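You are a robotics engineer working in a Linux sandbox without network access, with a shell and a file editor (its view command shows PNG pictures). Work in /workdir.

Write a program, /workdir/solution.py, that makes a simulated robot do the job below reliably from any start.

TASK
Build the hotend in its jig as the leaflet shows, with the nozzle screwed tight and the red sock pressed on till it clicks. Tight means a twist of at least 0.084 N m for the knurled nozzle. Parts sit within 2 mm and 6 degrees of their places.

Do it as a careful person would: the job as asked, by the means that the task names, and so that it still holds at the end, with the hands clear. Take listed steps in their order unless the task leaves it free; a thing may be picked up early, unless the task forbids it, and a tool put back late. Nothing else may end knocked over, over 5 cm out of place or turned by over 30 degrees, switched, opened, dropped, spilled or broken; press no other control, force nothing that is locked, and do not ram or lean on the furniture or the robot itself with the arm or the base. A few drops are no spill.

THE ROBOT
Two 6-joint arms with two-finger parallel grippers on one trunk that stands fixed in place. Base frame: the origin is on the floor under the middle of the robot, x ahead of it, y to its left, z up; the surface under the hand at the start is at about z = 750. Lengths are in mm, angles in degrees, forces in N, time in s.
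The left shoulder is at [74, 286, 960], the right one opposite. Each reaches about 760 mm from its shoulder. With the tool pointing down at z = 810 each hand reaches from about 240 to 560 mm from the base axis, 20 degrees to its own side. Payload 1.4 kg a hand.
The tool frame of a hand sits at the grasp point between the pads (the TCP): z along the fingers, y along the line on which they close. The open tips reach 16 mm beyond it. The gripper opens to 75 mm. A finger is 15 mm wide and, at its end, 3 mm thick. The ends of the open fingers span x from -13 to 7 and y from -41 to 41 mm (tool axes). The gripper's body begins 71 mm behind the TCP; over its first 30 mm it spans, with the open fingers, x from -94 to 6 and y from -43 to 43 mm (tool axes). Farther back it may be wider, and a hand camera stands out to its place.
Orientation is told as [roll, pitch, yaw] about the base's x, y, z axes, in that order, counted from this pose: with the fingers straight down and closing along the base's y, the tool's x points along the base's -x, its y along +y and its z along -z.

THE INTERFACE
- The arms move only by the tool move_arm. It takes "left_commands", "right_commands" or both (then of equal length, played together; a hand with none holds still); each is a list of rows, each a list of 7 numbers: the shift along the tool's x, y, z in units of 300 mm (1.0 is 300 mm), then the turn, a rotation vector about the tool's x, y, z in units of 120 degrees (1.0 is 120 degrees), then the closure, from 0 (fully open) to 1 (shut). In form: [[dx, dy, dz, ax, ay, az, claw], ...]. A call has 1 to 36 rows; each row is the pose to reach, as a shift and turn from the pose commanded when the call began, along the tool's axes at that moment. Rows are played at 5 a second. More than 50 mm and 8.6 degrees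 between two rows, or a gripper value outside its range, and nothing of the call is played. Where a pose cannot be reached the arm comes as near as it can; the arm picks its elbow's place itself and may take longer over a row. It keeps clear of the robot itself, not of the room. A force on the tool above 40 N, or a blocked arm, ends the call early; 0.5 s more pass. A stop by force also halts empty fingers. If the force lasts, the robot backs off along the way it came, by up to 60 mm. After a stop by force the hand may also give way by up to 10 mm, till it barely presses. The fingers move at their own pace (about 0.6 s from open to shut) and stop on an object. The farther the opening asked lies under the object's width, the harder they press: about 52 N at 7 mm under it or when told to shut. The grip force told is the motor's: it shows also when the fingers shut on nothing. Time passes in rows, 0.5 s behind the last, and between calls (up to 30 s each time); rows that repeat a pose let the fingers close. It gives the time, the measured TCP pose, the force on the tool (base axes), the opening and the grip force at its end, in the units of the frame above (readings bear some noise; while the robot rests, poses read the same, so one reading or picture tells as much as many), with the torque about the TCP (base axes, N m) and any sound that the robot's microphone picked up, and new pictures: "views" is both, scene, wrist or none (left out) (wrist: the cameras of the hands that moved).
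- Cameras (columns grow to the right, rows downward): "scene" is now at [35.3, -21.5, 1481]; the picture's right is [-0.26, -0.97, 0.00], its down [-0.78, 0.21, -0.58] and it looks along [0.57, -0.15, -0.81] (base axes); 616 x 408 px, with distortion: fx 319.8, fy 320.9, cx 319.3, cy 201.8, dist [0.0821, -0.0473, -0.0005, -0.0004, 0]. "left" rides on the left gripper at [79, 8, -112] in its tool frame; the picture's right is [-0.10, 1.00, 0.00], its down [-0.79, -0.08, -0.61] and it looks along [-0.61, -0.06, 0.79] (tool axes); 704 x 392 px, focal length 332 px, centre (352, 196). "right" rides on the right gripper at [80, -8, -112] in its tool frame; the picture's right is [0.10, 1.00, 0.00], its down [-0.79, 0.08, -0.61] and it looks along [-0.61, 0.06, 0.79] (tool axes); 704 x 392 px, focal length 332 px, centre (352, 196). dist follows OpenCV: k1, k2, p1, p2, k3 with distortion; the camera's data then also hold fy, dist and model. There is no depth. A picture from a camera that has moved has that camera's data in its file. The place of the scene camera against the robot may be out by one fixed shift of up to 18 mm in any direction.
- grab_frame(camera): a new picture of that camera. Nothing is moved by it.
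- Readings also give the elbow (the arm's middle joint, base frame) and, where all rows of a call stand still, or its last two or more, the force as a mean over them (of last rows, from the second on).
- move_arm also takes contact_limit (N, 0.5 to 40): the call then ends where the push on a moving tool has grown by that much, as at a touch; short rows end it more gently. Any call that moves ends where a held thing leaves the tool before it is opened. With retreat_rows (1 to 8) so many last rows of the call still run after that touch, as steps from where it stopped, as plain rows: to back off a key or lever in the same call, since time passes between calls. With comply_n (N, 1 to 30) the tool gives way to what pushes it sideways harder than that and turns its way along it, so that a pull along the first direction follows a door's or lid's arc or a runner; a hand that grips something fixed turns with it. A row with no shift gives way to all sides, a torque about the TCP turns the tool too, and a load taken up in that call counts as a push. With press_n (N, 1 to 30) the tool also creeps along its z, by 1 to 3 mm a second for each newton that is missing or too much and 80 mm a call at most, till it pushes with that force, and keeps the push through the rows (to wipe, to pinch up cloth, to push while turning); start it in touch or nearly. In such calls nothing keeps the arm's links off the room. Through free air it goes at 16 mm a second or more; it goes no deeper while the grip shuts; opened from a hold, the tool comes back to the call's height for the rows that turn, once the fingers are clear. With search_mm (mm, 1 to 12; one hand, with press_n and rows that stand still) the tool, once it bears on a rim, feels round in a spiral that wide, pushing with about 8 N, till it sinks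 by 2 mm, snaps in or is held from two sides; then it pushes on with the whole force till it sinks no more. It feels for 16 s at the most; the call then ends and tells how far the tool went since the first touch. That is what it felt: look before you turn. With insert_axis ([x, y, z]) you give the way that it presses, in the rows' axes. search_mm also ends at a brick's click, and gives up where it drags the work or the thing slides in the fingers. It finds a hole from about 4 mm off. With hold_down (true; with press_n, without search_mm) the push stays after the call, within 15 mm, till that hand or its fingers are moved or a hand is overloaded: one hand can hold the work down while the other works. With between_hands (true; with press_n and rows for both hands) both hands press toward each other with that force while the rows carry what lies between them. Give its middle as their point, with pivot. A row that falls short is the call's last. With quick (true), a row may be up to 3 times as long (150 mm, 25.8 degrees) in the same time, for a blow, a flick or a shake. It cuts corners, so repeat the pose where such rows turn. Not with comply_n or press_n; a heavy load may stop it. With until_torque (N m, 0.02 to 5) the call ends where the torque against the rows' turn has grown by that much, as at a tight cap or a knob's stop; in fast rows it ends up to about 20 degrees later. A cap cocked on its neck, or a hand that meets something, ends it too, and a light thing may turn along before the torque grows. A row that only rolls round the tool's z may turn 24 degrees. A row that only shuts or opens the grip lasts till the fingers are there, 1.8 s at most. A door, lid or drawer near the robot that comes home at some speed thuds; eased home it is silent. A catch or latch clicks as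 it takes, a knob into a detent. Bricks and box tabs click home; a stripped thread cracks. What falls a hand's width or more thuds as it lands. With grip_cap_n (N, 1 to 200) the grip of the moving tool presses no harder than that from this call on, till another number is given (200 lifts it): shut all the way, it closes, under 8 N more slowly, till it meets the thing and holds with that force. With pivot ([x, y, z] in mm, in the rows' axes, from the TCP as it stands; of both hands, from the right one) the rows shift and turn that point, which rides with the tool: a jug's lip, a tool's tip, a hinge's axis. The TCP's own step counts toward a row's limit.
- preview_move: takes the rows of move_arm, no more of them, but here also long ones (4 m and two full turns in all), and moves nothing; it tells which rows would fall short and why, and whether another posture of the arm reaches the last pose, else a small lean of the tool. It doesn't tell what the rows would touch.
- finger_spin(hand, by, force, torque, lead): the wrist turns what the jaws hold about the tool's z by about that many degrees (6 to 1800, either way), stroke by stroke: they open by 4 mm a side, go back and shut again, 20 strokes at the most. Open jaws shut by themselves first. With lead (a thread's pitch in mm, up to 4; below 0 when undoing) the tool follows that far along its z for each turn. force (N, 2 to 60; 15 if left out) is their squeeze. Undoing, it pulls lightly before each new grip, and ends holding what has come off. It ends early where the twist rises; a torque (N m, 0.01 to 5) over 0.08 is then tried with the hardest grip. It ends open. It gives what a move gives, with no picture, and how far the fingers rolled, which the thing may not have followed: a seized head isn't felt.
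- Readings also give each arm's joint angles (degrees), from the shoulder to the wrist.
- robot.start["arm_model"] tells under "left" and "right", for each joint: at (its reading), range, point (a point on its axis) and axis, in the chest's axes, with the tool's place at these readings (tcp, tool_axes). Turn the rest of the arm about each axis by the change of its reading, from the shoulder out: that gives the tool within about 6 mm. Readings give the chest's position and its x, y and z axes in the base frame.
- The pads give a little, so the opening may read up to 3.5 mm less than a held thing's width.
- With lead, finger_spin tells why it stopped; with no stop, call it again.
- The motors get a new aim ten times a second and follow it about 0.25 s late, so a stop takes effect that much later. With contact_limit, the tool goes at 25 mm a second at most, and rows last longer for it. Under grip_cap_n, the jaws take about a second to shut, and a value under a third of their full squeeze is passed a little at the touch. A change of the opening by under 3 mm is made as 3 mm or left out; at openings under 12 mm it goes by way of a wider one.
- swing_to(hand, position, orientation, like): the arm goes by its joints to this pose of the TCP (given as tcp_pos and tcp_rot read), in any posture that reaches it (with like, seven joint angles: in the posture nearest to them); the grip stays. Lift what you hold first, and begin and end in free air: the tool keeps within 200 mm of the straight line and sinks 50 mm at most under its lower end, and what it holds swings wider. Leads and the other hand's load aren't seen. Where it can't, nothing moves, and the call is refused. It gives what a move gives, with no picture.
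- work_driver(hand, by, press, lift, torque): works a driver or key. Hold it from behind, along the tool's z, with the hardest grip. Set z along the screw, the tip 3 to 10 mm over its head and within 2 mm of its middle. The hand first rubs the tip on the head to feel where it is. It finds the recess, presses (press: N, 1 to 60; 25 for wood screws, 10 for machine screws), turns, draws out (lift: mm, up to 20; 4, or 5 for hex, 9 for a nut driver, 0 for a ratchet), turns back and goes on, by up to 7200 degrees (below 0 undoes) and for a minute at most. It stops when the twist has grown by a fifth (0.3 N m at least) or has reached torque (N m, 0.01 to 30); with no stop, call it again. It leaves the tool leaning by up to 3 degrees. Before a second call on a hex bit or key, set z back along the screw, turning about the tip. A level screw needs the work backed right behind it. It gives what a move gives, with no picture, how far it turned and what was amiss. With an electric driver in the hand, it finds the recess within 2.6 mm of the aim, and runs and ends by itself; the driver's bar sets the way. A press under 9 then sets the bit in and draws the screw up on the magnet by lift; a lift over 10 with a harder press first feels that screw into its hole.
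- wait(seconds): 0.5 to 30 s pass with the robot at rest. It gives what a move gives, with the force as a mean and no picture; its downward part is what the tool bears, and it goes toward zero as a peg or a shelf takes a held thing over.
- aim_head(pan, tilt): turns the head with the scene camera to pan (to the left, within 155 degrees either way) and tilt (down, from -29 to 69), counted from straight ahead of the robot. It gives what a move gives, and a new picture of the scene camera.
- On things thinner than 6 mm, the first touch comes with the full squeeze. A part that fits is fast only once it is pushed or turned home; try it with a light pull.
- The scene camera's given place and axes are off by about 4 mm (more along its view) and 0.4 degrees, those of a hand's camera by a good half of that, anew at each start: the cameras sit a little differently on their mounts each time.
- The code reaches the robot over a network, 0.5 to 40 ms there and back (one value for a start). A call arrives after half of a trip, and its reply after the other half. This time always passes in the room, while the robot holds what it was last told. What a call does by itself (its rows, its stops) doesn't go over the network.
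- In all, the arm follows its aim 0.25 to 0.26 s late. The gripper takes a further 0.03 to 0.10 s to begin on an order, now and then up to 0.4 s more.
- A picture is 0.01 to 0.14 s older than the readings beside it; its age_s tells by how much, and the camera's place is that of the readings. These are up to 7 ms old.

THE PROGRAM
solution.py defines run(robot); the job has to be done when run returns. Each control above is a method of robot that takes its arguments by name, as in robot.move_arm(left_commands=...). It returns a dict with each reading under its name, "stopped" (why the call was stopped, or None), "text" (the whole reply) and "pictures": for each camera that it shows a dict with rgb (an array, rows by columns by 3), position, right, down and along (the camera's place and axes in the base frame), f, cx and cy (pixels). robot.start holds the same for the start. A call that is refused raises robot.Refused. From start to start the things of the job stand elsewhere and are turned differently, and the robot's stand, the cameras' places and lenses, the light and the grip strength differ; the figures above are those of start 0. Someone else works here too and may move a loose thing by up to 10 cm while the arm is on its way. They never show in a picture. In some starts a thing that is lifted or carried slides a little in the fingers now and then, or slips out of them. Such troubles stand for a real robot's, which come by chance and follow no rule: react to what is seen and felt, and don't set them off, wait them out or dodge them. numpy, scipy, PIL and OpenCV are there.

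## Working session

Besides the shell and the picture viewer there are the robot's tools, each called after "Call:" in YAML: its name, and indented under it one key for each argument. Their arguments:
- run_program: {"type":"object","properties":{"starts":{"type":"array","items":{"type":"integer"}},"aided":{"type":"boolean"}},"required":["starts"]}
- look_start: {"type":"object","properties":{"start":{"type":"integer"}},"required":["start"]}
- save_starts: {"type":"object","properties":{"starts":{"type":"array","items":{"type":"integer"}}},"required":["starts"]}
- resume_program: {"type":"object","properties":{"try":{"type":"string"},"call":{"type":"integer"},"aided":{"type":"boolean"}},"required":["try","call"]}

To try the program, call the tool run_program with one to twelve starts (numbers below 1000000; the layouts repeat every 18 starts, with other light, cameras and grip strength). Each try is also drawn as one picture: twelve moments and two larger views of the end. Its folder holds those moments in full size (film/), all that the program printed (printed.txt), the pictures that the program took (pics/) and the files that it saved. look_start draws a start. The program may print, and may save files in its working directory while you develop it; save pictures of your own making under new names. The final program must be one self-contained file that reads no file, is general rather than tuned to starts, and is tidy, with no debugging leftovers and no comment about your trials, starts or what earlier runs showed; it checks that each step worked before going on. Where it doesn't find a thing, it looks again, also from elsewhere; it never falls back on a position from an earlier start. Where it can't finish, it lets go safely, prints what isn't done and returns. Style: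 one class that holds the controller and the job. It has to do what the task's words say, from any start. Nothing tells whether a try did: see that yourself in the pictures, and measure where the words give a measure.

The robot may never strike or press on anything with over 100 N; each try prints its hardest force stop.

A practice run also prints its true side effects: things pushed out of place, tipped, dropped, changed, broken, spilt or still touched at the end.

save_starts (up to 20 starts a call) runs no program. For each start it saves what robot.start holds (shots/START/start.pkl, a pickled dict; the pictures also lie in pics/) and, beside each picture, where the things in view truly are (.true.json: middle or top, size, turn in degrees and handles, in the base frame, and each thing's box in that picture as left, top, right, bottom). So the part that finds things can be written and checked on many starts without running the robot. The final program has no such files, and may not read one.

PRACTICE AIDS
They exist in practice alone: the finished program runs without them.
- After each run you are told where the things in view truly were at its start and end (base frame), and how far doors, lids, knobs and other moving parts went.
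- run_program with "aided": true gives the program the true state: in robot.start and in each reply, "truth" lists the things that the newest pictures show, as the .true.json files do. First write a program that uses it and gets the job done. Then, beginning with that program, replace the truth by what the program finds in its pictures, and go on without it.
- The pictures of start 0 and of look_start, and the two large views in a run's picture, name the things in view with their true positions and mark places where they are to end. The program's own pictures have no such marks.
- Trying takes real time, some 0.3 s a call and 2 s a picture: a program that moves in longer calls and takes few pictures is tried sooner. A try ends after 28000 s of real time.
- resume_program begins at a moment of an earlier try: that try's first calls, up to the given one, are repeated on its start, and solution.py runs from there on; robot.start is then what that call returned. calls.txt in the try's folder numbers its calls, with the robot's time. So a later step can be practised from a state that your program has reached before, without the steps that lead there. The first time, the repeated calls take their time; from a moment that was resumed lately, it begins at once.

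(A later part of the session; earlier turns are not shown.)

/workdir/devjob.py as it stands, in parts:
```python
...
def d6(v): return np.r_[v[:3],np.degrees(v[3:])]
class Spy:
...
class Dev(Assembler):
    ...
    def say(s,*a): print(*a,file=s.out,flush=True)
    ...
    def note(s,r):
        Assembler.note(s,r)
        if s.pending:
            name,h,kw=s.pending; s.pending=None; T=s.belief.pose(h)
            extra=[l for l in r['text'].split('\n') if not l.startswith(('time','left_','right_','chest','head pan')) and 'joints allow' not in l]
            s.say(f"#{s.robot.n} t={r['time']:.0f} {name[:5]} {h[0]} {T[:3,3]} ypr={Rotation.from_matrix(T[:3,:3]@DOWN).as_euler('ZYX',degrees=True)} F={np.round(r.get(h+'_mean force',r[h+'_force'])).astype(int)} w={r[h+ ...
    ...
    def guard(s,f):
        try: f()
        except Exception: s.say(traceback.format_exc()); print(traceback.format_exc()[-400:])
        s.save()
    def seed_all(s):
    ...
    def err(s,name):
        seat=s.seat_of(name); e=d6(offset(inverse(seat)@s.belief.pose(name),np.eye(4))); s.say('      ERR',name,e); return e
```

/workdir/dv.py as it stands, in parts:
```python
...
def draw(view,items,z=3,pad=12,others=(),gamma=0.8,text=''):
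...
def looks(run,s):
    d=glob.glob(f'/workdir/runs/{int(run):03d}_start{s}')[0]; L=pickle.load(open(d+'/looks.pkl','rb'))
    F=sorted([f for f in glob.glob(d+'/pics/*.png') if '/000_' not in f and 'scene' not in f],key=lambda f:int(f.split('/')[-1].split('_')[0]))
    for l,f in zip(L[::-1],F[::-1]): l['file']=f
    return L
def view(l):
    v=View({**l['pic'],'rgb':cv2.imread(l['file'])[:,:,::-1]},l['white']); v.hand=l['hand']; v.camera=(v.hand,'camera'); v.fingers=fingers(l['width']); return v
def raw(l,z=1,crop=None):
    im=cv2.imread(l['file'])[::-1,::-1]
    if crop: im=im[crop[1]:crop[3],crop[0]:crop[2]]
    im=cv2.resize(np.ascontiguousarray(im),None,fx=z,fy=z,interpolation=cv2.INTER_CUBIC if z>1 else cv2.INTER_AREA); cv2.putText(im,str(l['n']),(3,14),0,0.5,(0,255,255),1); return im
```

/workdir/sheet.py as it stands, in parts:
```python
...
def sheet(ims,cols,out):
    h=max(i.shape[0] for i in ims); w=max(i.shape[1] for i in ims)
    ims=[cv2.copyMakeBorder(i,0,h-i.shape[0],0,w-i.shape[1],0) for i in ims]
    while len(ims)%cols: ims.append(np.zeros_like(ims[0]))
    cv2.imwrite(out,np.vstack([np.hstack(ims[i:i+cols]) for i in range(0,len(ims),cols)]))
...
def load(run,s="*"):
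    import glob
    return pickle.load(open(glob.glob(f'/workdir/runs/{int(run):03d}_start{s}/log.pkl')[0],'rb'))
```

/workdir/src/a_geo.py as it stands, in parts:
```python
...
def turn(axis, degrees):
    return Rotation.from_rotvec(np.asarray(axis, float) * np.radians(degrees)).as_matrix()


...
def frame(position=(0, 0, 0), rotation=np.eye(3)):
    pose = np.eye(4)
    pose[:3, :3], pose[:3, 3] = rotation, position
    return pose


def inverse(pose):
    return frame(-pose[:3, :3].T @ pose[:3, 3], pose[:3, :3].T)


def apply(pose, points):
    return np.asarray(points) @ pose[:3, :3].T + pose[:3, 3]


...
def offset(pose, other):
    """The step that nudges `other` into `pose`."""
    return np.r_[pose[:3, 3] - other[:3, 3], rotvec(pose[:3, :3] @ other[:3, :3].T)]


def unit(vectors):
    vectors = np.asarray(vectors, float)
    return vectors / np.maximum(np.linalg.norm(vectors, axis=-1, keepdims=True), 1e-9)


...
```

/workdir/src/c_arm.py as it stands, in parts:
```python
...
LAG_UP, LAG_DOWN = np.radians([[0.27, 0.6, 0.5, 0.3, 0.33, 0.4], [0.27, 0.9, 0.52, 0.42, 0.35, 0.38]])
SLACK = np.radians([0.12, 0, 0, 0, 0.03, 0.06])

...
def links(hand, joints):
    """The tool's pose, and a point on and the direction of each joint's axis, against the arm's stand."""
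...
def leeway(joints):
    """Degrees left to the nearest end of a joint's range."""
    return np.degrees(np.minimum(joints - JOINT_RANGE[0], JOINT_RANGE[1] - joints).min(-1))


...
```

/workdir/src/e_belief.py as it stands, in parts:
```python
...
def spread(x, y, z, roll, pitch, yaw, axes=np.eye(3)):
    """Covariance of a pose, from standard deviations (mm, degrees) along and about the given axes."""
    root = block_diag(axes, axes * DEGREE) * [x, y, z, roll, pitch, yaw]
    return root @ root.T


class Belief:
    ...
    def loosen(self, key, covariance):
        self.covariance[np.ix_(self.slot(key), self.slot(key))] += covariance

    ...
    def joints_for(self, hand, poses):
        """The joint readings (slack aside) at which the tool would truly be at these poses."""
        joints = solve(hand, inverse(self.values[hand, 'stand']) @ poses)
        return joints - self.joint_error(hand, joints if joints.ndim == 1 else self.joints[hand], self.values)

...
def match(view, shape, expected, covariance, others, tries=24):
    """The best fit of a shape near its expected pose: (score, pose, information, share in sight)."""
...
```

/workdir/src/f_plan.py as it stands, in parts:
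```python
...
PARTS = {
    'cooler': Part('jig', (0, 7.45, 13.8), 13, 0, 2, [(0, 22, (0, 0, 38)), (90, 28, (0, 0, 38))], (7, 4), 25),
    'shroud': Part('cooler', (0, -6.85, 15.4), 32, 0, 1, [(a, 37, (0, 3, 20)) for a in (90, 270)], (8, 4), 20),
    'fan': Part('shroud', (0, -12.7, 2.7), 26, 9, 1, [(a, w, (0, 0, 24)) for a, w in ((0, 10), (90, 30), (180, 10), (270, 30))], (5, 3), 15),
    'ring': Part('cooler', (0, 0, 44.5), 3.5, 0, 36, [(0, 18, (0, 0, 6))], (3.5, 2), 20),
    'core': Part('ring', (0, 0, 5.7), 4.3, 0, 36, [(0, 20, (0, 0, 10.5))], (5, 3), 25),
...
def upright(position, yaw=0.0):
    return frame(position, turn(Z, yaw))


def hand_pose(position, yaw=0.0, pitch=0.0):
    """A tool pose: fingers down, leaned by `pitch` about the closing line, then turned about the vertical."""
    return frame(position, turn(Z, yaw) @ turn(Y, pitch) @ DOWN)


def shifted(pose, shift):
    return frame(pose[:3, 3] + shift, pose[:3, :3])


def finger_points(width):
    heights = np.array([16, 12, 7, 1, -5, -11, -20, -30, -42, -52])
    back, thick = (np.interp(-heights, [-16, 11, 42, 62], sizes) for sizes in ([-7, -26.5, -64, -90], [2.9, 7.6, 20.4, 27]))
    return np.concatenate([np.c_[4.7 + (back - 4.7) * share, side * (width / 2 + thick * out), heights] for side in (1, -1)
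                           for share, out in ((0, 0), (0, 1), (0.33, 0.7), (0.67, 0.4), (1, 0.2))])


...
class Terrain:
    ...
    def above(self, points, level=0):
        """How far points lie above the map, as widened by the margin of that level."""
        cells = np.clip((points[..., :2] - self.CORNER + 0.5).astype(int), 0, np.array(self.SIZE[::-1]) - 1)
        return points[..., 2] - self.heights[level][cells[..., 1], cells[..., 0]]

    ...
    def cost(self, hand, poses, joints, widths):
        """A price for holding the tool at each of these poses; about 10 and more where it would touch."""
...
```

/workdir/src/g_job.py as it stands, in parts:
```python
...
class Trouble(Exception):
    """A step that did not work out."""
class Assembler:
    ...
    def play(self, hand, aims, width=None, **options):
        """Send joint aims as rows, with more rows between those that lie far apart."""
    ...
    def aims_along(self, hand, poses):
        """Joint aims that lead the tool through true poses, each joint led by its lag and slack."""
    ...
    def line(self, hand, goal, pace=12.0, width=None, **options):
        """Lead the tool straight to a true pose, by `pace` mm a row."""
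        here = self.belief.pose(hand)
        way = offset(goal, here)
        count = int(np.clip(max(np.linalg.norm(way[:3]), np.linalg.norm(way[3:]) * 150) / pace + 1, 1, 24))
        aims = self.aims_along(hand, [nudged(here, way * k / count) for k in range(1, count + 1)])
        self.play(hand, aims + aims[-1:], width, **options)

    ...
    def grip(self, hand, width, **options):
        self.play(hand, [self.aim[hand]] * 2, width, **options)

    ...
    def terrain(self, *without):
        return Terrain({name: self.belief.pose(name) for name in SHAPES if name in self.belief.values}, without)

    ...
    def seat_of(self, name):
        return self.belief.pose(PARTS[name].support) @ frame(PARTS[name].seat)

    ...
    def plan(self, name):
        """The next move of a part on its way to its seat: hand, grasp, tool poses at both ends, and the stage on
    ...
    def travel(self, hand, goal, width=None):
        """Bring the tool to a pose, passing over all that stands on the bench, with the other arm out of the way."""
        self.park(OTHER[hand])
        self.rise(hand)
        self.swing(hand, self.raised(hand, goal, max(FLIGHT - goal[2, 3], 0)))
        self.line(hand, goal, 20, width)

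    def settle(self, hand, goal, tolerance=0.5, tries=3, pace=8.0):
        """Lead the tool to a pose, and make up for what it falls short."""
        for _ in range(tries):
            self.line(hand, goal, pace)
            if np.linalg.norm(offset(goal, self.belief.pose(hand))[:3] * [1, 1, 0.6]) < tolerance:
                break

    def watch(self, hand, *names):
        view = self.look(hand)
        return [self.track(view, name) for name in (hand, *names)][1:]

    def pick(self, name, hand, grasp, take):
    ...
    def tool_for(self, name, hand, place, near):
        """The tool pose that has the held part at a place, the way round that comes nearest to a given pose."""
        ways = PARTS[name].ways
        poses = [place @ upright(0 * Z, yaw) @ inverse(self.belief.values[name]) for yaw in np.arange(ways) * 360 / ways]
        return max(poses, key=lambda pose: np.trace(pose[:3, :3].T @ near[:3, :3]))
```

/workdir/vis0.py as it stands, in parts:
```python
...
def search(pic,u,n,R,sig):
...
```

```bash
cd /workdir
python3 - <<'EOF'
s=open('/workdir/src/c_arm.py').read()
s=s.replace("SLACK = np","STIFFNESS = np.array([80, 80, 80, 10, 10, 10])\nSLACK = np")
s+='''

def give(hand, joints, point, force):
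    """How far the joints' aims must lie beyond their places for a point (against the stand) to push with a force."""
    _, points, axes = links(hand, joints)
    return np.cross(axes, point - points) @ force / 1000 / STIFFNESS
'''
open('/workdir/src/c_arm.py','w').write(s)
s=open('/workdir/src/g_job.py').read()
s+='''
    def height(self, name):
        """How far a part is above its seat."""
        return (inverse(self.seat_of(name)) @ self.belief.pose(name))[2, 3]

    def relax(self, hand):
        """Bring the aim to where the arm is, so that it presses on nothing."""
        self.play(hand, [self.belief.joints[hand]] * 2)

    def insert(self, name, hand, put, goal):
        """Lower the held part to `goal` mm above its seat. Where it bears on a rim, lift it and feel for the gap."""
        part = PARTS[name]

        def at(height, ahead=0.0, aside=0.0):
            pose = self.tool_for(name, hand, shifted(self.seat_of(name), Z * height), put)
            outward = unit((pose - self.stands[hand])[:3, 3] * [1, 1, 0])
            return shifted(pose, outward * ahead + np.cross(Z, outward) * aside)

        self.travel(hand, at(part.entry + 30))
        self.watch(hand, name, 'jig', part.support)
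        self.settle(hand, at(part.entry + 5), 1.0)
        self.watch(hand, name, 'jig', part.support)
        self.settle(hand, at(part.entry + 3), 0.8)
        level, misses = part.entry, 0
        while misses < 15:
            low = max(level - 6, goal - 4)
            if misses:
                path = [at(level + 2), at(level + 2.5, 0.7), at(level + 1, 0.7), at(level - 1, 0.7), at(level - 3, 0.7)]
                path += [at(level - 4, 0.7 - 0.25 * k, 1.6 * np.sin(k * np.pi / 3)) for k in range(1, 10)] + [at(low)]
            else:
                path = [at(height) for height in np.linspace(self.height(name), low, 5)[1:]]
            aims = self.aims_along(hand, path)
            self.play(hand, aims + aims[-1:])
            self.err(name)
            if misses % 3 == 1 or self.height(name) < goal + 1.2:
                self.belief.loosen(name, spread(0.4, 0.05, 0.4, 0.2, 1.5, 0.2))
                self.watch(hand, name, 'jig', part.support)
                self.err(name)
            if self.height(name) < goal + 1.2:
                return
            misses = 0 if self.height(name) < level - 2.2 else misses + 1
            level = level if misses else self.height(name)
        raise Trouble(f'the {name} does not go in')

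    def release(self, name, hand, width):
        self.relax(hand)
        self.grip(hand, width)
        support = PARTS[name].support
        placed = inverse(self.belief.pose(support)) @ self.belief.pose(name)
        yaw = np.degrees(np.arctan2(placed[1, 0], placed[0, 0]))
        step = 360 / PARTS[name].ways
        self.belief.put(name, upright(PARTS[name].seat, round(yaw / step) * step), spread(0.4, 0.4, 2, 1, 1, 1), support)
        self.line(hand, shifted(self.belief.pose(hand), Z * 25), 6)
'''
open('/workdir/src/g_job.py','w').write(s)
s=open('/workdir/devjob.py').read()
s=s.replace("""e=d6(offset(inverse(seat)@s.belief.pose(name),np.eye(4))); s.say('      ERR',name,e); return e""",
"""T=inverse(seat)@s.belief.pose(name); R=seat[:3,:3]; st=360/PARTS[name].ways; e=np.r_[R@T[:3,3],np.degrees(R@T[:3,2])[:2],(np.degrees(np.arctan2(T[1,0],T[0,0]))+st/2)%st-st/2]; s.say('      ERR',name,e); return e
    def checkpoint(s,tag,**kw):
        pickle.dump(({k:v for k,v in s.__dict__.items() if k not in('robot','out','looks_log','lastr')},s.robot.n,kw),open(f'cp_{tag}.pkl','wb')); s.say('CHECKPOINT',tag,s.robot.n)
    @classmethod
    def restore(c,robot,path):
        s=c.__new__(c); d,n,s.kw=pickle.load(open(path,'rb')); s.__dict__.update(d); s.robot=Spy(robot,s); s.robot.n=n; s.out=open('log.txt','w'); s.looks_log=[]; s.t0=time.time(); s.take(robot.start); return s""")
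s=s.replace("""if not l.startswith(""","""if l.strip() and not l.startswith(""")
open('/workdir/devjob.py','w').write(s)
EOF
cat > solution.py <<'EOF'
import sys; sys.path.insert(0,'/workdir')
from devjob import *
def run(robot):
    j=Dev(robot)
    def main():
        j.seed_all()
        for name in ('cooler','shroud','fan','ring','core','nozzle'):
            j.checkpoint(name)
            hand,grasp,take,put,stage=j.plan(name); j.say('PLAN',name,hand,np.array(j.total),grasp.width,grasp.gap,stage is not None)
            if stage is not None: break
            j.pick(name,hand,grasp,take)
            j.insert(name,hand,put,PARTS[name].short)
            j.checkpoint(name+'_in',hand=hand,grasp=grasp,put=put)
            j.release(name,hand,grasp.width+10); j.watch(hand,name,'jig'); j.err(name)
    j.guard(main)
EOF
```

```text
(no output)
```

Call:
run_program:
  starts: [0]
  aided: true

```text
start 0: the program ran to its end; ended at 133 s after 68 calls; force stops 0; side effects: he sink is still touched; picture: runs/013_start0/film.png
truly, at the start (base frame, mm): hotend jig middle [517.0, -348.0, 772.0], turned -83.0 degrees; finned cooler middle [503.0, -191.0, 778.0], turned -74.0 degrees; fan shroud middle [535.0, -112.0, 767.0], turned -86.0 degrees; small fan middle [531.0, -55.0, 769.0], turned -86.0 degrees; insulator ring middle [512.0, -6.0, 759.0], turned -86.0 degrees; heater core middle [564.0, 15.0, 762.0], turned 80.0 degrees; knurled nozzle middle [506.0, 57.0, 776.0], turned -86.0 degrees; silicone sock middle [538.0, 87.0, 765.0], turned -86.0 degrees; battery cell middle [510.0, 190.0, 759.0], turned 0.0 degrees; hotend tray middle [531.0, -50.0, 763.0], turned -86.0 degrees; battery cell middle [520.0, 225.0, 759.0], turned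 0.0 degrees; test fan middle [619.0, 140.0, 792.0], turned to 0.0 degrees (shut 0.0, open 360.0); leaflet middle [676.0, -315.0, 919.0], turned -90.0 degrees; pasted board middle [525.0, 300.0, 756.0], turned -86.0 degrees
truly, at the end (base frame, mm): hotend jig middle [517.0, -348.0, 772.0], turned -83.0 degrees; finned cooler middle [525.0, -347.0, 790.0], turned -82.0 degrees; fan shroud middle [534.0, -112.0, 767.0], turned -86.0 degrees; small fan middle [531.0, -55.0, 769.0], turned -86.0 degrees; insulator ring middle [512.0, -6.0, 759.0], turned -86.0 degrees; heater core middle [564.0, 15.0, 762.0], turned 80.0 degrees; knurled nozzle middle [506.0, 57.0, 776.0], turned -86.0 degrees; silicone sock middle [538.0, 87.0, 765.0], turned -86.0 degrees; soldering iron cord middle [606.0, -478.0, 756.0]; leaflet middle [676.0, -315.0, 919.0], turned -90.0 degrees; soldering iron middle [625.0, -540.0, 789.0], turned -90.0 degrees; fume extractor power switch middle [729.0, -330.0, 778.0], turned to -7.0 degrees (shut -7.0, open 7.0); iron rest middle [600.0, -540.0, 774.0], turned -90.0 degrees; hotend tray middle [530.0, -50.0, 763.0], turned -86.0 degrees; rough bracket middle [520.0, 420.0, 771.0], turned -90.0 degrees; reflow hot plate start button middle [552.0, 475.0, 778.0], slid to -0.0 (shut 0.0, open 3.0)
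truly, parts that move: test fan turns from 0 (shut) to 360 (open) degrees: 0 at the start, 0 to 0 on the way, 0 at the end; reflow hot plate start button slides from 0 (shut) to 3 (open) mm: -0 at the start, -0 to -0 on the way, -0 at the end; cell charger test button slides from 0 (shut) to 3 (open) mm: -0 at the start, -0 to -0 on the way, -0 at the end; bench power supply output button slides from 0 (shut) to 3 (open) mm: -0 at the start, -0 to -0 on the way, -0 at the end; bench power supply volts dial turns from 0 (shut) to 180 (open) degrees: 0 at the start, 0 to 0 on the way, 0 at the end; bench power supply power switch turns from -7 (shut) to 7 (open) degrees: -7 at the start, -7 to -7 on the way, -7 at the end; insert press knob slides from 0 (shut) to 75 (open) mm: -0 at the start, -0 to -0 on the way, -0 at the end; heat insert press power switch turns from -7 (shut) to 7 (open) degrees: -7 at the start, -7 to -7 on the way, -7 at the end
Traceback (most recent call last):
  File "/workdir/devjob.py", line 49, in guard
    try: f()
         ~^^
  File "solution.py", line 12, in main
    j.insert(name,hand,put,PARTS[name].short)
    ~~~~~~~~^^^^^^^^^^^^^^^^^^^^^^^^^^^^^^^^^
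  File "/workdir/src/g_job.py", line 281, in insert
    raise Trouble(f'the {name} does not go in')
g_job.Trouble: the cooler does not go in

calls 68 looks 17 real 368 cpu 33
```

```bash
cd /workdir; cat > lg.py <<'EOF'
"brief log: python lg.py run start [from to]"
import sys,re
f=f'/workdir/runs/{int(sys.argv[1]):03d}_start{sys.argv[2]}/log.txt'; L=open(f).read().split('\n')
if len(sys.argv)>3:
    a,b=int(sys.argv[3]),int(sys.argv[4]); n=0
    for l in L:
        m=re.match(r'\s*#(\d+)',l); n=int(m.group(1)) if m else n
        if a<=n<=b: print(re.sub(r' +',' ',l).replace('[ ','[')[:200])
else:
    out=''; n=0
    for l in L:
        m=re.match(r'\s*#(\d+)',l); n=int(m.group(1)) if m else n
        if 'ERR' in l: out+=' %d:'%n+','.join(l.split('[')[1].strip(' ]').split()[:3])
        elif not m and l.strip() and 'CHECKP' not in l: out+='\n#%d '%n+re.sub(r' +',' ',l)[:200]
        elif m and l.startswith('#') and re.search(r'g=\d+\s+(\{.*?\})?\s*[a-zA-Z]',l): out+='\n'+l.split()[0]+' '+re.sub(r'.*g=\d+\s+(\{.*?\})?\s*','',l)[:150]+'\n'
    print(out)
EOF
python3 lg.py 13 0
```

```text
#20 PLAN cooler right [3.2 0.1 0.1 0. ] 28 12 False 44:-0.2,-0.1,13.6 45:-0.4,-0.4,13.8 46:0.,0.1,14.1 47:-1.3,-0.8,5.6 48:-0.9,0.2,2.2 49:-0.9,0.4,1.9 50:-1.1,-0.7,1.6 51:-1.,-0.6,2. 52:-0.9,-0.2,2.3 53:-1.,-1.1,2.2 54:-1.2,-0.7,2. 55:-1.1,-0.5,2.1 56:-1.1,-1.5,2.1 57:-1.1,-0.7,2.1 58:-1.1,-1.3,2.1 59:-1.1,-0.6,2.1 60:-1.3,-1.2,2.1 61:-1.2,0.1,2.1 62:-1.4,-1.2,2.1 63:-1.1,-0.7,2.1 64:-1.1,-0.7,2.1 65:-1.,-0.7,2.1 66:-1.2,-0.6,2. 67:-1.1,-0.7,2. 68:-1.3,-1.1,2.
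#68 Traceback (most recent call last):
#68  File "/workdir/devjob.py", line 49, in guard
#68  try: f()
#68  ~^^
#68  File "solution.py", line 12, in main
#68  j.insert(name,hand,put,PARTS[name].short)
#68  ~~~~~~~~^^^^^^^^^^^^^^^^^^^^^^^^^^^^^^^^^
#68  File "/workdir/src/g_job.py", line 281, in insert
#68  raise Trouble(f'the {name} does not go in')
#68 g_job.Trouble: the cooler does not go in
```

```bash
cd /workdir; python3 - <<'EOF'
from dv import *
L=looks(13,0); l=L[-1]; v=view(l); F={n:T for n,s,T in l['fits']}; print([(n,round(s,2)) for n,s,T in l['fits']], l['truth']['cooler'])
a=draw(v,[(SHAPES['cooler'],F['cooler']),(SHAPES['jig'],F['jig'])],z=4,pad=5)
L=looks(9,0); l=L[-1]; v=view(l); B=l['belief']; C=inverse(B.pose(v.camera))
b=draw(v,[(SHAPES['cooler'],C@B.pose('cooler')),(SHAPES['jig'],C@B.pose('jig'))],z=4,pad=5)
sheet([a],1,'v/a.png'); print(a.shape)
EOF
```

```text
[('right', np.float64(0.26)), ('cooler', np.float64(0.72)), ('jig', np.float64(0.69)), ('jig', np.float64(0.69))] {'name': 'finned cooler', 'centre': [525.0, -347.0, 790.0], 'size': [36.0, 30.0, 48.0], 'yaw': -82.0, 'tilt': 1, 'foot_top_z': [766.0, 814.0]}
(828, 924, 3)
```

View /workdir/v/a.png

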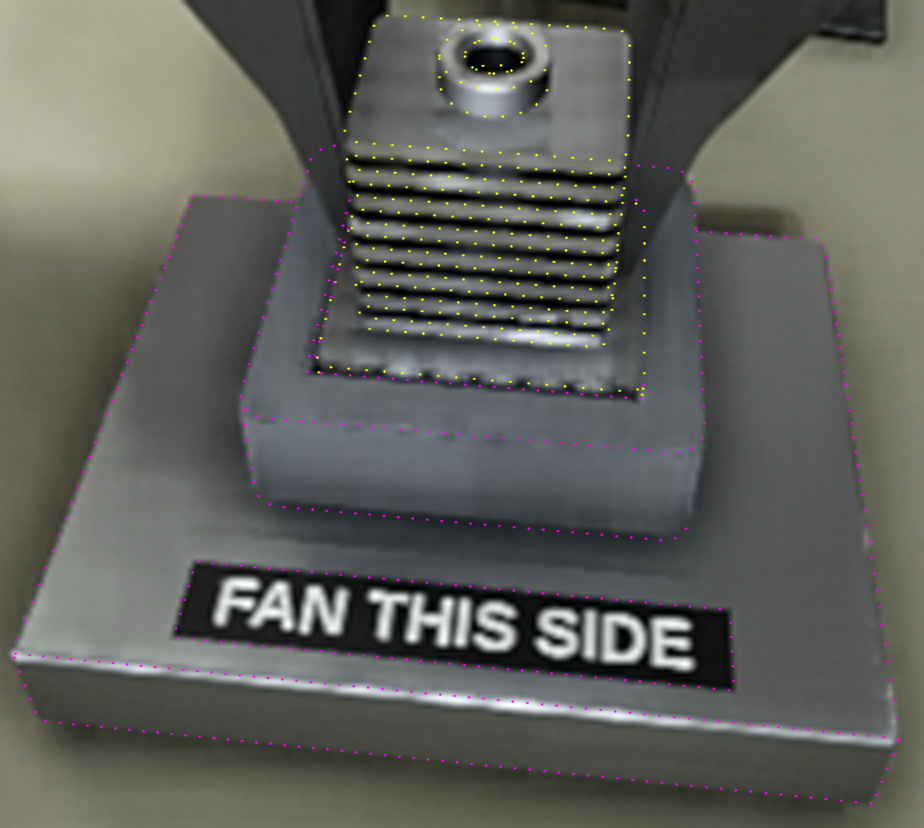

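```bash
cd /workdir; sed -n '/def bundle/,$p' vis0.py | head -50; cat m_parts.py | head -40 | cut -c1-220
```

```text
def bundle(views,make,par,free,rounds=(1.5,1,1,.7,.7,.5),fixed_pose=False):
    "views: list of [pic,T,others]; refine shape parameters"
    par=dict(par); first=dict(par)
    for sig in rounds:
        sh=make(**par); D=[make(**{**par,k:par[k]+0.01}) for k in free]; m=len(free); A=np.zeros((m,m)); b=np.zeros(m)
        for v in views:
            pic,T,oth=v; T,sc,_=fit(pic,sh,T,oth,(sig,sig)); v[1]=T
            idx,t,n=samples(pic,sh,T,oth,2); P0=pts(sh,idx,t); P=apply(T,P0); r,q=search(pic,pic.px(P),n,int(2*sig+1),sig)
            g,J=jac(pic,P,n,T[:3,3]); w=q/(1+(r/(0.8*sig))**2)**2
            K=np.array([(g*((pts(d,idx,t)-P0)@T[:3,:3].T)).sum(1)/0.01 if len(d.edges)==len(sh.edges) else 0*r for d in D]).T
            H=J.T@(J*w[:,None])+np.diag([1e-3]*3+[100]*3); Pj=np.linalg.solve(H,J.T*w); K=K-J@(Pj@K); r=r-J@(Pj@r)
            A+=K.T@(K*w[:,None]); b+=K.T@(w*r)
        x=np.linalg.solve(A+np.eye(m)*2,b)
        for k,d in zip(free,x): par[k]+=d
    print(",".join("%s=%.2f"%(k,par[k]) for k in free),"| weak:",[k for k,s in zip(free,np.sqrt(np.diag(np.linalg.inv(A+np.eye(m)*0.01)))) if s>0.25])
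    return par
def best(pic,sh,T,others=(),R=40,n=4,rng=np.random.default_rng(0)):
    out=[]
    for k in range(n):
        T1=T if k==0 else nudged(T,np.r_[unit(T[:3,3])*rng.normal()*6,rng.normal(size=3)*0.035])
        try:
            T1,s=coarse(pic,sh,T1,R,others); T1,sc,H=fit(pic,sh,T1,others,(3,3,2,2,1.5,1,1,.7,.7)); out.append((sc,k,T1,H))
        except Exception as e: pass
    return max(out) if out else (0,0,T,None)
from vis0 import *; from sheet import *; from m_fin import tool
import inspect,sys
def fingers(w):
    return Shape(*[(9,capped(*[np.array([[f,s*w/2,z],[b,s*(w/2+i),z],[b,s*(w/2+i+2),z],[f,s*(w/2+o),z]]) for z,f,b,o,i in((16,4.5,-7,2.9,0),(-11,4.7,-26.5,7.6,0),(-42,5.1,-62,20.4,2.9),(-62,5.1,-90,27,3))])) for s in(1,-
def cooler(sr=7,sh=10,fl=36,fw=30,fh=13,l=30,w=22,top=44,p=3.8,t=1.6,br=5.5,bh=48,hr=3.2,c=1.5):
    return Shape((0,lathe((0,0),(sr,0),(sr,sh))),(0,slab(fl,fw,sh,fh,0,c)),*[(0,slab(l,w,top-k*p-t,top-k*p,0,c)) for k in range(8)],(1,slab(l-6,w-6,fh,top-1)),
      (0,lathe((br,top),(br,bh),(hr,bh),(hr,top),(0,top))))
def uwall(W,H,r,zc,gap,y0,y1):
    a0=np.arcsin(min(gap/2/r,.999)); A=np.linspace(a0,2*np.pi-a0,17); inner=[(gap/2,H)]+[(r*np.sin(a),zc+r*np.cos(a)) for a in A]+[(-gap/2,H)]
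    outer=[(W/2,H)]*4+[(W/2,0)]*5+[(0,0)]+[(-W/2,0)]*5+[(-W/2,H)]*4
    return [np.array([[i[0],y0,i[1]],[o[0],y0,o[1]],[o[0],y1,o[1]],[i[0],y1,i[1]]]) for i,o in zip(inner,outer)]
def box(x0,x1,y0,y1,z0,z1): return [q+[(x0+x1)/2,0,0] for q in slab(x1-x0,y1-y0,z0,z1,(y0+y1)/2)]
def shroud(W=37,H=27,h=22,yb=21,yb2=18.5,ym2=-5,ym=-7.5,yf2=-18.5,yf=-21,wi=31,wf=31,r=13,zc=17,g=17,g2=23,fz=2):
    return Shape((3,capped(*uwall(W,H,r,zc,g,yb2,yb))),(3,capped(*uwall(W,H,r,zc,g,ym,ym2))),(3,capped(*uwall(W,h,r,zc,g2,yf,yf2))),
      *[(3,[q*[s,1,1] for q in b]) for s in(1,-1) for b in(box(wi/2,W/2,ym2,yb2,0,H),box(wf/2,W/2,yf2,ym,0,h))],(3,box(-wf/2,wf/2,yf2,ym,0,fz)))
def stand(loops): return [q[:,[0,2,1]] for q in loops]
def fan(l=30,t=10,c=2.5,hr=5.5,h=30,sl=36,sw=15,sh=5):
    return Shape((4,stand(slab(l,h,-t/2,t/2,h/2,c))),(5,stand(lathe((hr,-t/2-.1),(0,-t/2-.1),y=15))),(2,slab(sl,sw,0,sh)))
def ring(r=9,h=10,ri=6): return Shape((6,lathe((ri,0),(r,0),(r,h),(ri,h),(ri,0))))
def core(r=10,h=16,sh=4,sr=5.5,ri=3.5): return Shape((7,lathe((ri,0),(sr,0),(sr,sh),(r,sh),(r,h),(ri,h),(ri,0))))
def nozzle(sr=2.8,k0=30,k1=39,kr=6.4,cr=3,c1=41,h=44,tr=6,ti=4,th=22): return Shape((0,lathe((0,0),(sr,0),(sr,k0))),(8,lathe((sr,k0),(kr,k0),(kr,k1),(cr,k1),(cr,c1),(.5,h),(0,h))),(2,lathe((tr,0),(tr,th),(ti,th),(ti,0)))
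def sock(r=13,h=22,ri=10.2,hr=4,hz=20): return Shape((10,lathe((ri,0),(r,0),(r,h),(hr,h),(hr,hz),(ri,hz),(ri,0))))
def tray(l=320,w=96,h=8,fz=4,t=3,c=8): return Shape((11,[oblong(l,w,0,0,c),oblong(l,w,h,0,c),oblong(l-2*t,w-2*t,h,0,c-t),oblong(l-2*t,w-2*t,fz,0,c-t),oblong(1,1,fz,0,.3)]))
def defaults(f): return {k:v.default for k,v in inspect.signature(f).parameters.items()}
def measure(f,name,views,fixed,n=6,z=4,over={},rounds=(2,2,1.5,1.5,1,1,.7,.7),R=40):
    V=[]; par={**defaults(f),**over}; sh=f(**par); cache={}
    for run,s,i in views:
        if (run,s) not in cache: cache[run,s]=load(run,s)
        L=cache[run,s]; r=L[i]; h=[c for c in r['pictures'] if c!='scene'][0]; t=[t for t in r['truth'] if t['name']==name][0]
        pic=Pic(r['pictures'][h]); W=frame([*t['centre'][:2],t['foot_top_z'][0]],turn(Z,t['yaw'])); oth=[(fingers(r[h+'_width']),inverse(pic.pose)@tool(r,h))]
        sc,k,T,H=best(pic,sh,inverse(pic.pose)@W,oth,R,n); V.append([pic,T,oth])
    par=bundle(V,f,par,[k for k in par if k not in fixed],rounds); sh=f(**par)
    return [draw(v[0],[(sh,v[1])],z,6,v[2]) for v in V]
if __name__=='__main__':
    a=measure(cooler,'finned cooler',[(4,0,i) for i in(21,22,23,24,25)],('fl','fw','bh'))
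    b=measure(shroud,'fan shroud',[(4,0,i) for i in(27,28,29,30,31)],('W','yb','yf'),z=3.2)
    sheet(a+b,5,'v/a.png')
```

```bash
cd /workdir; sed -i "s/'cooler': Part('jig', (0, 7.45, 13.8), 13,/'cooler': Part('jig', (0, 7.45, 16), 11,/" src/f_plan.py
python3 - <<'EOF'
s=open('/workdir/src/g_job.py').read()
s=s.replace("""            if self.height(name) < goal + 1.2:
                return
""","""            if self.height(name) < goal + (1.2 if misses < 3 else 2.8):
                return
""")
open('/workdir/src/g_job.py','w').write(s)
s=open('/workdir/devjob.py').read()
s+='''    def orbit(s,hand,target,names,dist=150,views=((-75,-20),(-40,-50),(0,-65),(0,-10),(35,-45),(75,-15),(110,-5),(-110,-5))):
        o=target-s.stands[hand][:3,3]; ter=s.terrain()
        for aside,pitch in views:
            T=hand_pose(target,np.degrees(np.arctan2(o[1],o[0]))+aside,pitch)@frame(-s.belief.values[hand,'camera'][:3,3]-turn(Y,-24)@Z*(dist+45))
            q=s.belief.joints_for(hand,T)
            if leeway(q)<3 or ter.cost(hand,T[None],q[None],np.array([75.]))[0]>.5 or ter.above(apply(T,finger_points(75)),3).min()<8: continue
            s.travel(hand,T,75); s.watch(hand,*names); s.looks_log[-1]['orbit']=names
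'''
open('/workdir/devjob.py','w').write(s)
EOF
cat > solution.py <<'EOF'
import sys; sys.path.insert(0,'/workdir')
from devjob import *
def run(robot):
    j=Dev(robot)
    def main():
        j.seed_all(); done=['jig']
        j.orbit('right',apply(j.belief.pose('jig'),[0,5,30]),list(done))
        for name in ('cooler','shroud','fan','ring','core','nozzle'):
            j.checkpoint(name)
            hand,grasp,take,put,stage=j.plan(name); j.say('PLAN',name,hand,np.array(j.total),grasp.width,grasp.gap,stage is not None)
            if stage is not None: break
            j.pick(name,hand,grasp,take)
            j.insert(name,hand,put,PARTS[name].short)
            j.checkpoint(name+'_in',hand=hand,grasp=grasp,put=put)
            j.release(name,hand,grasp.width+10); j.watch(hand,name,'jig'); j.err(name); done.append(name); j.say('TRUTH',j.truth[name])
            if name in('cooler','shroud','core','nozzle'): j.orbit('right',apply(j.belief.pose('jig'),[0,5,45]),list(done))
    j.guard(main)
EOF
```

```text
(no output)
```

Call:
run_program:
  starts: [0,2]
  aided: true

```text
start 0: the program ran to its end; ended at 338 s after 226 calls; force stops 0; side effects: he duct is still touched; he fan is still touched; picture: runs/014_start0/film.png
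truly, at the start (base frame, mm): hotend jig middle [517.0, -348.0, 772.0], turned -83.0 degrees; finned cooler middle [503.0, -191.0, 778.0], turned -74.0 degrees; fan shroud middle [535.0, -112.0, 767.0], turned -86.0 degrees; small fan middle [531.0, -55.0, 769.0], turned -86.0 degrees; insulator ring middle [512.0, -6.0, 759.0], turned -86.0 degrees; heater core middle [564.0, 15.0, 762.0], turned 80.0 degrees; knurled nozzle middle [506.0, 57.0, 776.0], turned -86.0 degrees; silicone sock middle [538.0, 87.0, 765.0], turned -86.0 degrees; battery cell middle [510.0, 190.0, 759.0], turned 0.0 degrees; hotend tray middle [531.0, -50.0, 763.0], turned -86.0 degrees; battery cell middle [520.0, 225.0, 759.0], turned 0.0 degrees; test fan middle [619.0, 140.0, 792.0], turned to 0.0 degrees (shut 0.0, open 360.0); leaflet middle [676.0, -315.0, 919.0], turned -90.0 degrees; pasted board middle [525.0, 300.0, 756.0], turned -86.0 degrees
truly, at the end (base frame, mm): hotend jig middle [517.0, -348.0, 772.0], turned -83.0 degrees; finned cooler middle [525.0, -347.0, 790.0], turned -83.0 degrees; fan shroud middle [519.0, -348.0, 794.0], turned -83.0 degrees; small fan middle [506.0, -350.0, 815.0], turned -83.0 degrees; insulator ring middle [511.0, -7.0, 759.0], turned -87.0 degrees; heater core middle [564.0, 14.0, 762.0], turned 80.0 degrees; knurled nozzle middle [505.0, 56.0, 776.0], turned -87.0 degrees; silicone sock middle [538.0, 86.0, 765.0], turned -87.0 degrees; soldering iron cord middle [606.0, -478.0, 756.0]; leaflet middle [676.0, -315.0, 919.0], turned -90.0 degrees; soldering iron middle [625.0, -540.0, 789.0], turned -90.0 degrees; iron rest middle [600.0, -540.0, 774.0], turned -90.0 degrees; fume extractor power switch middle [729.0, -330.0,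 778.0], turned to -7.0 degrees (shut -7.0, open 7.0); hotend tray middle [530.0, -51.0, 763.0], turned -87.0 degrees; rough bracket middle [520.0, 420.0, 771.0], turned -90.0 degrees; reflow hot plate start button middle [552.0, 475.0, 778.0], slid to -0.0 (shut 0.0, open 3.0)
truly, parts that move: test fan turns from 0 (shut) to 360 (open) degrees: 0 at the start, 0 to 0 on the way, 0 at the end; reflow hot plate start button slides from 0 (shut) to 3 (open) mm: -0 at the start, -0 to -0 on the way, -0 at the end; cell charger test button slides from 0 (shut) to 3 (open) mm: -0 at the start, -0 to -0 on the way, -0 at the end; bench power supply output button slides from 0 (shut) to 3 (open) mm: -0 at the start, -0 to -0 on the way, -0 at the end; bench power supply volts dial turns from 0 (shut) to 180 (open) degrees: 0 at the start, 0 to 0 on the way, 0 at the end; bench power supply power switch turns from -7 (shut) to 7 (open) degrees: -7 at the start, -7 to -7 on the way, -7 at the end; insert press knob slides from 0 (shut) to 75 (open) mm: -0 at the start, -0 to -0 on the way, -0 at the end; heat insert press power switch turns from -7 (shut) to 7 (open) degrees: -7 at the start, -7 to -7 on the way, -7 at the end
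Traceback (most recent call last):
  File "/workdir/devjob.py", line 49, in guard
    try: f()
         ~^^
  File "solution.py", line 13, in main
    j.insert(name,hand,put,PARTS[name].short)
    ~~~~~~~~^^^^^^^^^^^^^^^^^^^^^^^^^^^^^^^^^
  File "/workdir/src/g_job.py", line 281, in insert
    raise Trouble(f'the {name} does not go in')
g_job.Trouble: the fan does not go in

calls 226 looks 55 real 1023 cpu 86

start 2: the program ran to its end; ended at 236 s after 156 calls; force stops 0; side effects: he duct is still touched; picture: runs/014_start2/film.png
truly, at the start (base frame, mm): hotend jig middle [445.0, -193.0, 772.0], turned 167.0 degrees; finned cooler middle [479.0, -70.0, 779.0], turned -90.0 degrees; fan shroud middle [462.0, -1.0, 767.0], turned 83.0 degrees; small fan middle [479.0, 50.0, 769.0], turned -90.0 degrees; insulator ring middle [463.0, 100.0, 759.0], turned -90.0 degrees; heater core middle [441.0, 178.0, 762.0], turned -13.0 degrees; knurled nozzle middle [528.0, 102.0, 762.0], turned 179.0 degrees; silicone sock middle [493.0, 176.0, 765.0], turned 82.0 degrees; rough bracket middle [470.0, 520.0, 771.0], turned -90.0 degrees; pasted board middle [475.0, 400.0, 756.0], turned -86.0 degrees; battery cell middle [470.0, 325.0, 759.0], turned 0.0 degrees; reflow hot plate start button middle [502.0, 575.0, 778.0], slid to -0.0 (shut 0.0, open 3.0); battery cell middle [460.0, 290.0, 759.0], turned 0.0 degrees; leaflet middle [626.0, -215.0, 919.0], turned -90.0 degrees; cell charger test button middle [580.0, 440.0, 775.0], slid to -0.0 (shut 0.0, open 3.0); hotend tray middle [479.0, 55.0, 763.0], turned -90.0 degrees
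truly, at the end (base frame, mm): hotend jig middle [445.0, -193.0, 772.0], turned 167.0 degrees; finned cooler middle [481.0, -71.0, 779.0], turned -98.0 degrees; fan shroud middle [442.0, -208.0, 809.0], turned -13.0 degrees; small fan middle [480.0, 49.0, 769.0], turned -90.0 degrees; insulator ring middle [464.0, 99.0, 759.0], turned -90.0 degrees; heater core middle [442.0, 177.0, 762.0], turned -13.0 degrees; knurled nozzle middle [528.0, 101.0, 762.0], turned 178.0 degrees; silicone sock middle [494.0, 175.0, 765.0], turned 83.0 degrees; leaflet middle [626.0, -215.0, 919.0], turned -90.0 degrees; soldering iron cord middle [556.0, -378.0, 756.0]; soldering iron middle [575.0, -440.0, 789.0], turned -90.0 degrees; hotend tray middle [480.0, 54.0, 763.0], turned -90.0 degrees; iron rest middle [550.0, -440.0, 774.0], turned -90.0 degrees; pasted board middle [475.0, 400.0, 756.0], turned -86.0 degrees; rough bracket middle [470.0, 520.0, 771.0], turned -90.0 degrees; battery cell middle [470.0, 325.0, 759.0], turned 0.0 degrees
truly, parts that move: reflow hot plate start button slides from 0 (shut) to 3 (open) mm: -0 at the start, -0 to -0 on the way, -0 at the end; cell charger test button slides from 0 (shut) to 3 (open) mm: -0 at the start, -0 to -0 on the way, -0 at the end; test fan turns from 0 (shut) to 360 (open) degrees: 0 at the start, 0 to 0 on the way, 0 at the end; bench power supply output button slides from 0 (shut) to 3 (open) mm: -0 at the start, -0 to -0 on the way, -0 at the end; bench power supply volts dial turns from 0 (shut) to 180 (open) degrees: 0 at the start, 0 to 0 on the way, 0 at the end; bench power supply power switch turns from -7 (shut) to 7 (open) degrees: -7 at the start, -7 to -7 on the way, -7 at the end; insert press knob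 slides from 0 (shut) to 75 (open) mm: -0 at the start, -0 to -0 on the way, -0 at the end; fume extractor power switch turns from -7 (shut) to 7 (open) degrees: -7 at the start, -7 to -7 on the way, -7 at the end
Traceback (most recent call last):
  File "/workdir/devjob.py", line 49, in guard
    try: f()
         ~^^
  File "solution.py", line 13, in main
    j.insert(name,hand,put,PARTS[name].short)
    ~~~~~~~~^^^^^^^^^^^^^^^^^^^^^^^^^^^^^^^^^
  File "/workdir/src/g_job.py", line 281, in insert
    raise Trouble(f'the {name} does not go in')
g_job.Trouble: the shroud does not go in

calls 156 looks 39 real 617 cpu 54
```

```bash
cd /workdir; python3 lg.py 14 0;  python3 lg.py 14 2
```

```text
#52 PLAN cooler right [3.3 0.1 0.1 0. ] 28 12 False 75:0.1,-0.2,5.5 76:0.6,-0.7,-0.3 77:0.1,-0.4,-0.6 81:-0.4,-0.2,-0.5
#81 TRUTH {'name': 'finned cooler', 'centre': [525.0, -347.0, 790.0], 'size': [36.0, 30.0, 48.0], 'yaw': -83.0, 'tilt': 0, 'foot_top_z': [766.0, 814.0]}
#113 PLAN shroud right [3.5 0.3 0.2 0. ] 37 12 False 136:-0.1,-0.,27. 137:-0.5,-0.4,21.3 138:-0.5,-0.9,15.5 139:-0.5,0.5,10.5 140:-0.3,-0.8,5.7 141:-0.3,-0.2,1.6 142:-0.1,-0.7,1.1 143:-0.1,0.1,0.8 147:-0.2,0.1,0.9
#147 TRUTH {'name': 'fan shroud', 'centre': [518.0, -348.0, 795.0], 'size': [37.0, 42.0, 27.0], 'yaw': -82.0, 'tilt': 0, 'foot_top_z': [781.0, 808.0]}
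#179 PLAN fan right [3.5 0.3 0.2 0. ] 30 12 False 202:-2.2,-1.5,19.8 203:-2.1,-0.9,18.7 204:0.4,-1.3,18.6 205:0.8,-1.5,18.9 206:-0.,-0.4,15.7 207:0.5,-0.6,14.6 208:1.2,-0.6,15. 209:1.3,-0.4,15.1 210:1.1,-0.3,15. 211:0.6,-1.5,14.9 212:0.9,-0.8,14.9 213:1.1,-0.1,15. 214:0.4,-1.5,15.2 215:0.6,-1.4,15.2 216:0.6,-0.7,15.1 217:0.4,-0.1,15. 218:0.1,0.,15.1 219:0.4,-0.1,15.1 220:0.3,-0.1,15.2 221:0.6,-0.4,15.2 222:0.7,-0.6,15.3 223:0.4,-0.8,15.1 224:0.5,-1.3,15.4 225:0.8,-0.7,15.5 226:0.7,-1.,15.2
#226 Traceback (most recent call last):
#226  File "/workdir/devjob.py", line 49, in guard
#226  try: f()
#226  ~^^
#226  File "solution.py", line 13, in main
#226  j.insert(name,hand,put,PARTS[name].short)
#226  ~~~~~~~~^^^^^^^^^^^^^^^^^^^^^^^^^^^^^^^^^
#226  File "/workdir/src/g_job.py", line 281, in insert
#226  raise Trouble(f'the {name} does not go in')
#226 g_job.Trouble: the fan does not go in

#51 PLAN cooler right [3.4 0.3 0.2 0. ] 28 12 False
#62 stopped in row 5 (right hand): the held thing left the tool; the commanded pose is now the measured one stopped in row 5 (right hand): the held thing 
 73:-0.4,-0.8,4.8 74:-0.2,-0.9,-0.2 75:-1.3,-1.7,-0.8 79:0.,0.,0.
#79 TRUTH {'name': 'finned cooler', 'centre': [481.0, -71.0, 779.0], 'size': [36.0, 30.0, 48.0], 'yaw': -98.0, 'tilt': 0, 'foot_top_z': [755.0, 803.0]}
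#111 PLAN shroud right [4.7 0.2 1.5 0. ] 37 12 False 134:0.1,-0.2,26.5 135:-0.3,-1.,20. 136:0.1,0.3,14.8 137:0.6,0.,14.5 138:-0.2,-0.6,14.6 139:-0.1,-0.8,14.2 140:-0.4,-0.8,14.2 141:-0.4,-0.2,14.3 142:-0.1,-1.6,14.1 143:-0.6,-0.9,13.9 144:-1.4,-0.5,14.1 145:-0.5,-1.3,13.8 146:-0.7,-0.2,13.9 147:-0.5,-0.3,13.8 148:2.,-0.4,14.2 149:2.4,1.,14.6 150:1.6,-0.7,13.9 151:1.8,-1.4,13.8 152:1.2,-0.1,14.2 153:1.,0.2,14.2 154:1.2,-0.5,14.1 155:0.9,0.1,13.8 156:1.,-0.7,13.6
#156 Traceback (most recent call last):
#156  File "/workdir/devjob.py", line 49, in guard
#156  try: f()
#156  ~^^
#156  File "solution.py", line 13, in main
#156  j.insert(name,hand,put,PARTS[name].short)
#156  ~~~~~~~~^^^^^^^^^^^^^^^^^^^^^^^^^^^^^^^^^
#156  File "/workdir/src/g_job.py", line 281, in insert
#156  raise Trouble(f'the {name} does not go in')
#156 g_job.Trouble: the shroud does not go in
```

```bash
cd /workdir; python3 lg.py 14 2 55 63; python3 lg.py 14 0 186 206 | grep -v "jig\|ERR"; python3 - <<'EOF'
from dv import *
L=looks(14,0); A=[l for l in L if l['n']>=183]; L2=looks(14,2); B=[l for l in L2 if 55<l['n']<64]
sheet([raw(l,1.6,(230,110,480,330)) for l in [A[1],A[2],A[4],A[-1]]+B[-2:]],3,'v/a.png'); print([l['n'] for l in A])
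EOF
```

```text
 #55 tray 0.41 moved [-0. -0. -0. -0. 0. 0.] vs truth [0.5 1.8 -0.5] yaw -90.5/-90.0 tilt 0.0/0
 #55 cooler 0.29 moved [0. 0. 0. 0. 0. 0.] vs truth [4.8 -10.9 3.4] yaw -89.5/-90.0 tilt 3.8/0
#56 t=73 move_ r [478.4 -82.5 822.5] ypr=[-0.7 -18.7 3.8] F=[0 0 2] w=39.7 g=0 
 #57 cooler 0.31 moved [-0. -0. -0. -0. -0. 0.2] vs truth [4.8 -10.9 3.4] yaw -89.3/-90.0 tilt 3.8/0
#58 t=75 move_ r [481.3 -78.8 817.6] ypr=[-0.5 -19.6 4.4] F=[1 1 7] w=39.7 g=0 
#59 t=76 move_ r [481.3 -78.1 816.4] ypr=[-0.3 -19.9 4.7] F=[-2 -1 10] w=39.7 g=0 
#60 t=77 move_ r [481.2 -77.9 815.8] ypr=[-0.7 -19.7 5.2] F=[0 1 14] w=39.7 g=0 
#61 t=79 move_ r [482.4 -73.2 816.7] ypr=[-1.3 -19.8 6.7] F=[-3 0 12] w=19.3 g=25 {'grip_cap_n': 25} 
#62 t=82 move_ r [486.1 -81. 831.7] ypr=[-1.6 -20.6 4.7] F=[-1 1 0] w=0.0 g=40 stopped in row 5 (right hand): the held thing left the tool; the commanded pose is now the measured one stopped in row 5 
 #63 cooler 0.24 moved [0. 0. 0. 0. 0. 0.] vs truth [6.9 -7.4 19.1] yaw -90.0/-98.0 tilt 4.4/0
 #186 fan 0.81 moved [-0.1 0. 0.1 0.1 0.1 -0. ] vs truth [0.6 -0. -0.5] yaw -86.0/-87.0 tilt 1.6/1
#187 t=246 move_ r [523.5 -56.1 788. ] ypr=[3.9 -26. 1. ] F=[0 1 3] w=43.8 g=0 
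#188 t=247 move_ r [523.2 -56.8 785. ] ypr=[3.3 -25.8 1.3] F=[-2 -1 2] w=43.8 g=0 
#189 t=248 move_ r [523.4 -57.2 785.8] ypr=[3.6 -25.7 1.1] F=[-5 -2 1] w=43.8 g=0 
#190 t=250 move_ r [524.4 -56.9 786.8] ypr=[3.6 -25.7 1.2] F=[-6 -3 1] w=29.5 g=14 {'grip_cap_n': 15} 
#191 t=252 move_ r [524. -57.3 814.9] ypr=[3.6 -25.5 1.2] F=[-1 -1 -2] w=29.5 g=14 
 #192 fan 0.75 moved [-0.5 0.5 1.7 0.1 0.6 -0.4] vs truth [-0.1 -0.1 2.2] yaw -86.3/-87.0 tilt 1.2/1
#193 t=254 move_ r [512.8 -63.1 877. ] ypr=[3.7 -25. 0.9] F=[-1 0 -2] w=29.5 g=14 
#194 t=255 swing r [496.8 -354.3 876.1] ypr=[7.6 -24.8 -0.5] F=[8 -2 0] w=29.5 g=14 
#195 t=256 move_ r [495.1 -355.2 870.7] ypr=[7.8 -25.4 -0.4] F=[6 0 0] w=29.5 g=14 
 #196 fan 0.67 moved [-0.3 -0. 0.2 0. 0.1 -0. ] vs truth [-2.4 -2. 0.2] yaw -82.8/-83.0 tilt 0.2/1
 #196 shroud 0.65 moved [-0. -0. 0. -0. 0. -0.] vs truth [-2.6 -2.8 -0.9] yaw -82.5/-82.0 tilt 0.5/0
#197 t=259 move_ r [495.7 -353.3 846.3] ypr=[8.5 -25.2 -0.6] F=[0 0 1] w=29.5 g=14 
#198 t=260 move_ r [496.5 -354. 844. ] ypr=[8.1 -25.7 -0.6] F=[-1 0 1] w=29.5 g=14 
#199 t=261 move_ r [496.3 -353.8 845.2] ypr=[7.8 -25.7 -0.4] F=[0 0 -2] w=29.5 g=15 
 #200 fan 0.63 moved [-0.1 0. 0.1 -0. 0. 0. ] vs truth [-2.2 -2.6 -0.2] yaw -82.9/-83.0 tilt 0.4/0
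 #200 shroud 0.65 moved [-0. -0. 0. -0. 0. 0.] vs truth [-2.6 -2.8 -0.8] yaw -82.5/-82.0 tilt 0.5/0
#201 t=263 move_ r [496.7 -353.7 844.5] ypr=[8.1 -25.9 -0.3] F=[-5 1 0] w=29.5 g=14 
#202 t=265 move_ r [495.2 -355.1 834.6] ypr=[8.1 -25.4 -0.5] F=[0 1 2] w=29.5 g=14 
#203 t=266 move_ r [495.4 -354.4 833.5] ypr=[8. -25.3 -0.6] F=[1 0 6] w=29.5 g=14 
#204 t=270 move_ r [497.4 -354.8 833.3] ypr=[8.3 -26.2 -0.8] F=[-6 1 1] w=29.5 g=14 
 #205 fan 0.61 moved [-0.2 -0. 0.1 -0.1 0.6 0. ] vs truth [-2. -1.6 -1.9] yaw -82.5/-82.0 tilt 0.6/0
 #205 shroud 0.41 moved [-0. 0. 0. 0. -0. -0.] vs truth [-2.6 -2.8 -0.8] yaw -82.5/-83.0 tilt 0.5/1
#206 t=275 move_ r [497. -354. 830.2] ypr=[8.3 -26.6 -0.6] F=[-4 2 2] w=29.5 g=14 
[183, 186, 192, 196, 200, 205, 209, 213, 217, 221, 225]
```

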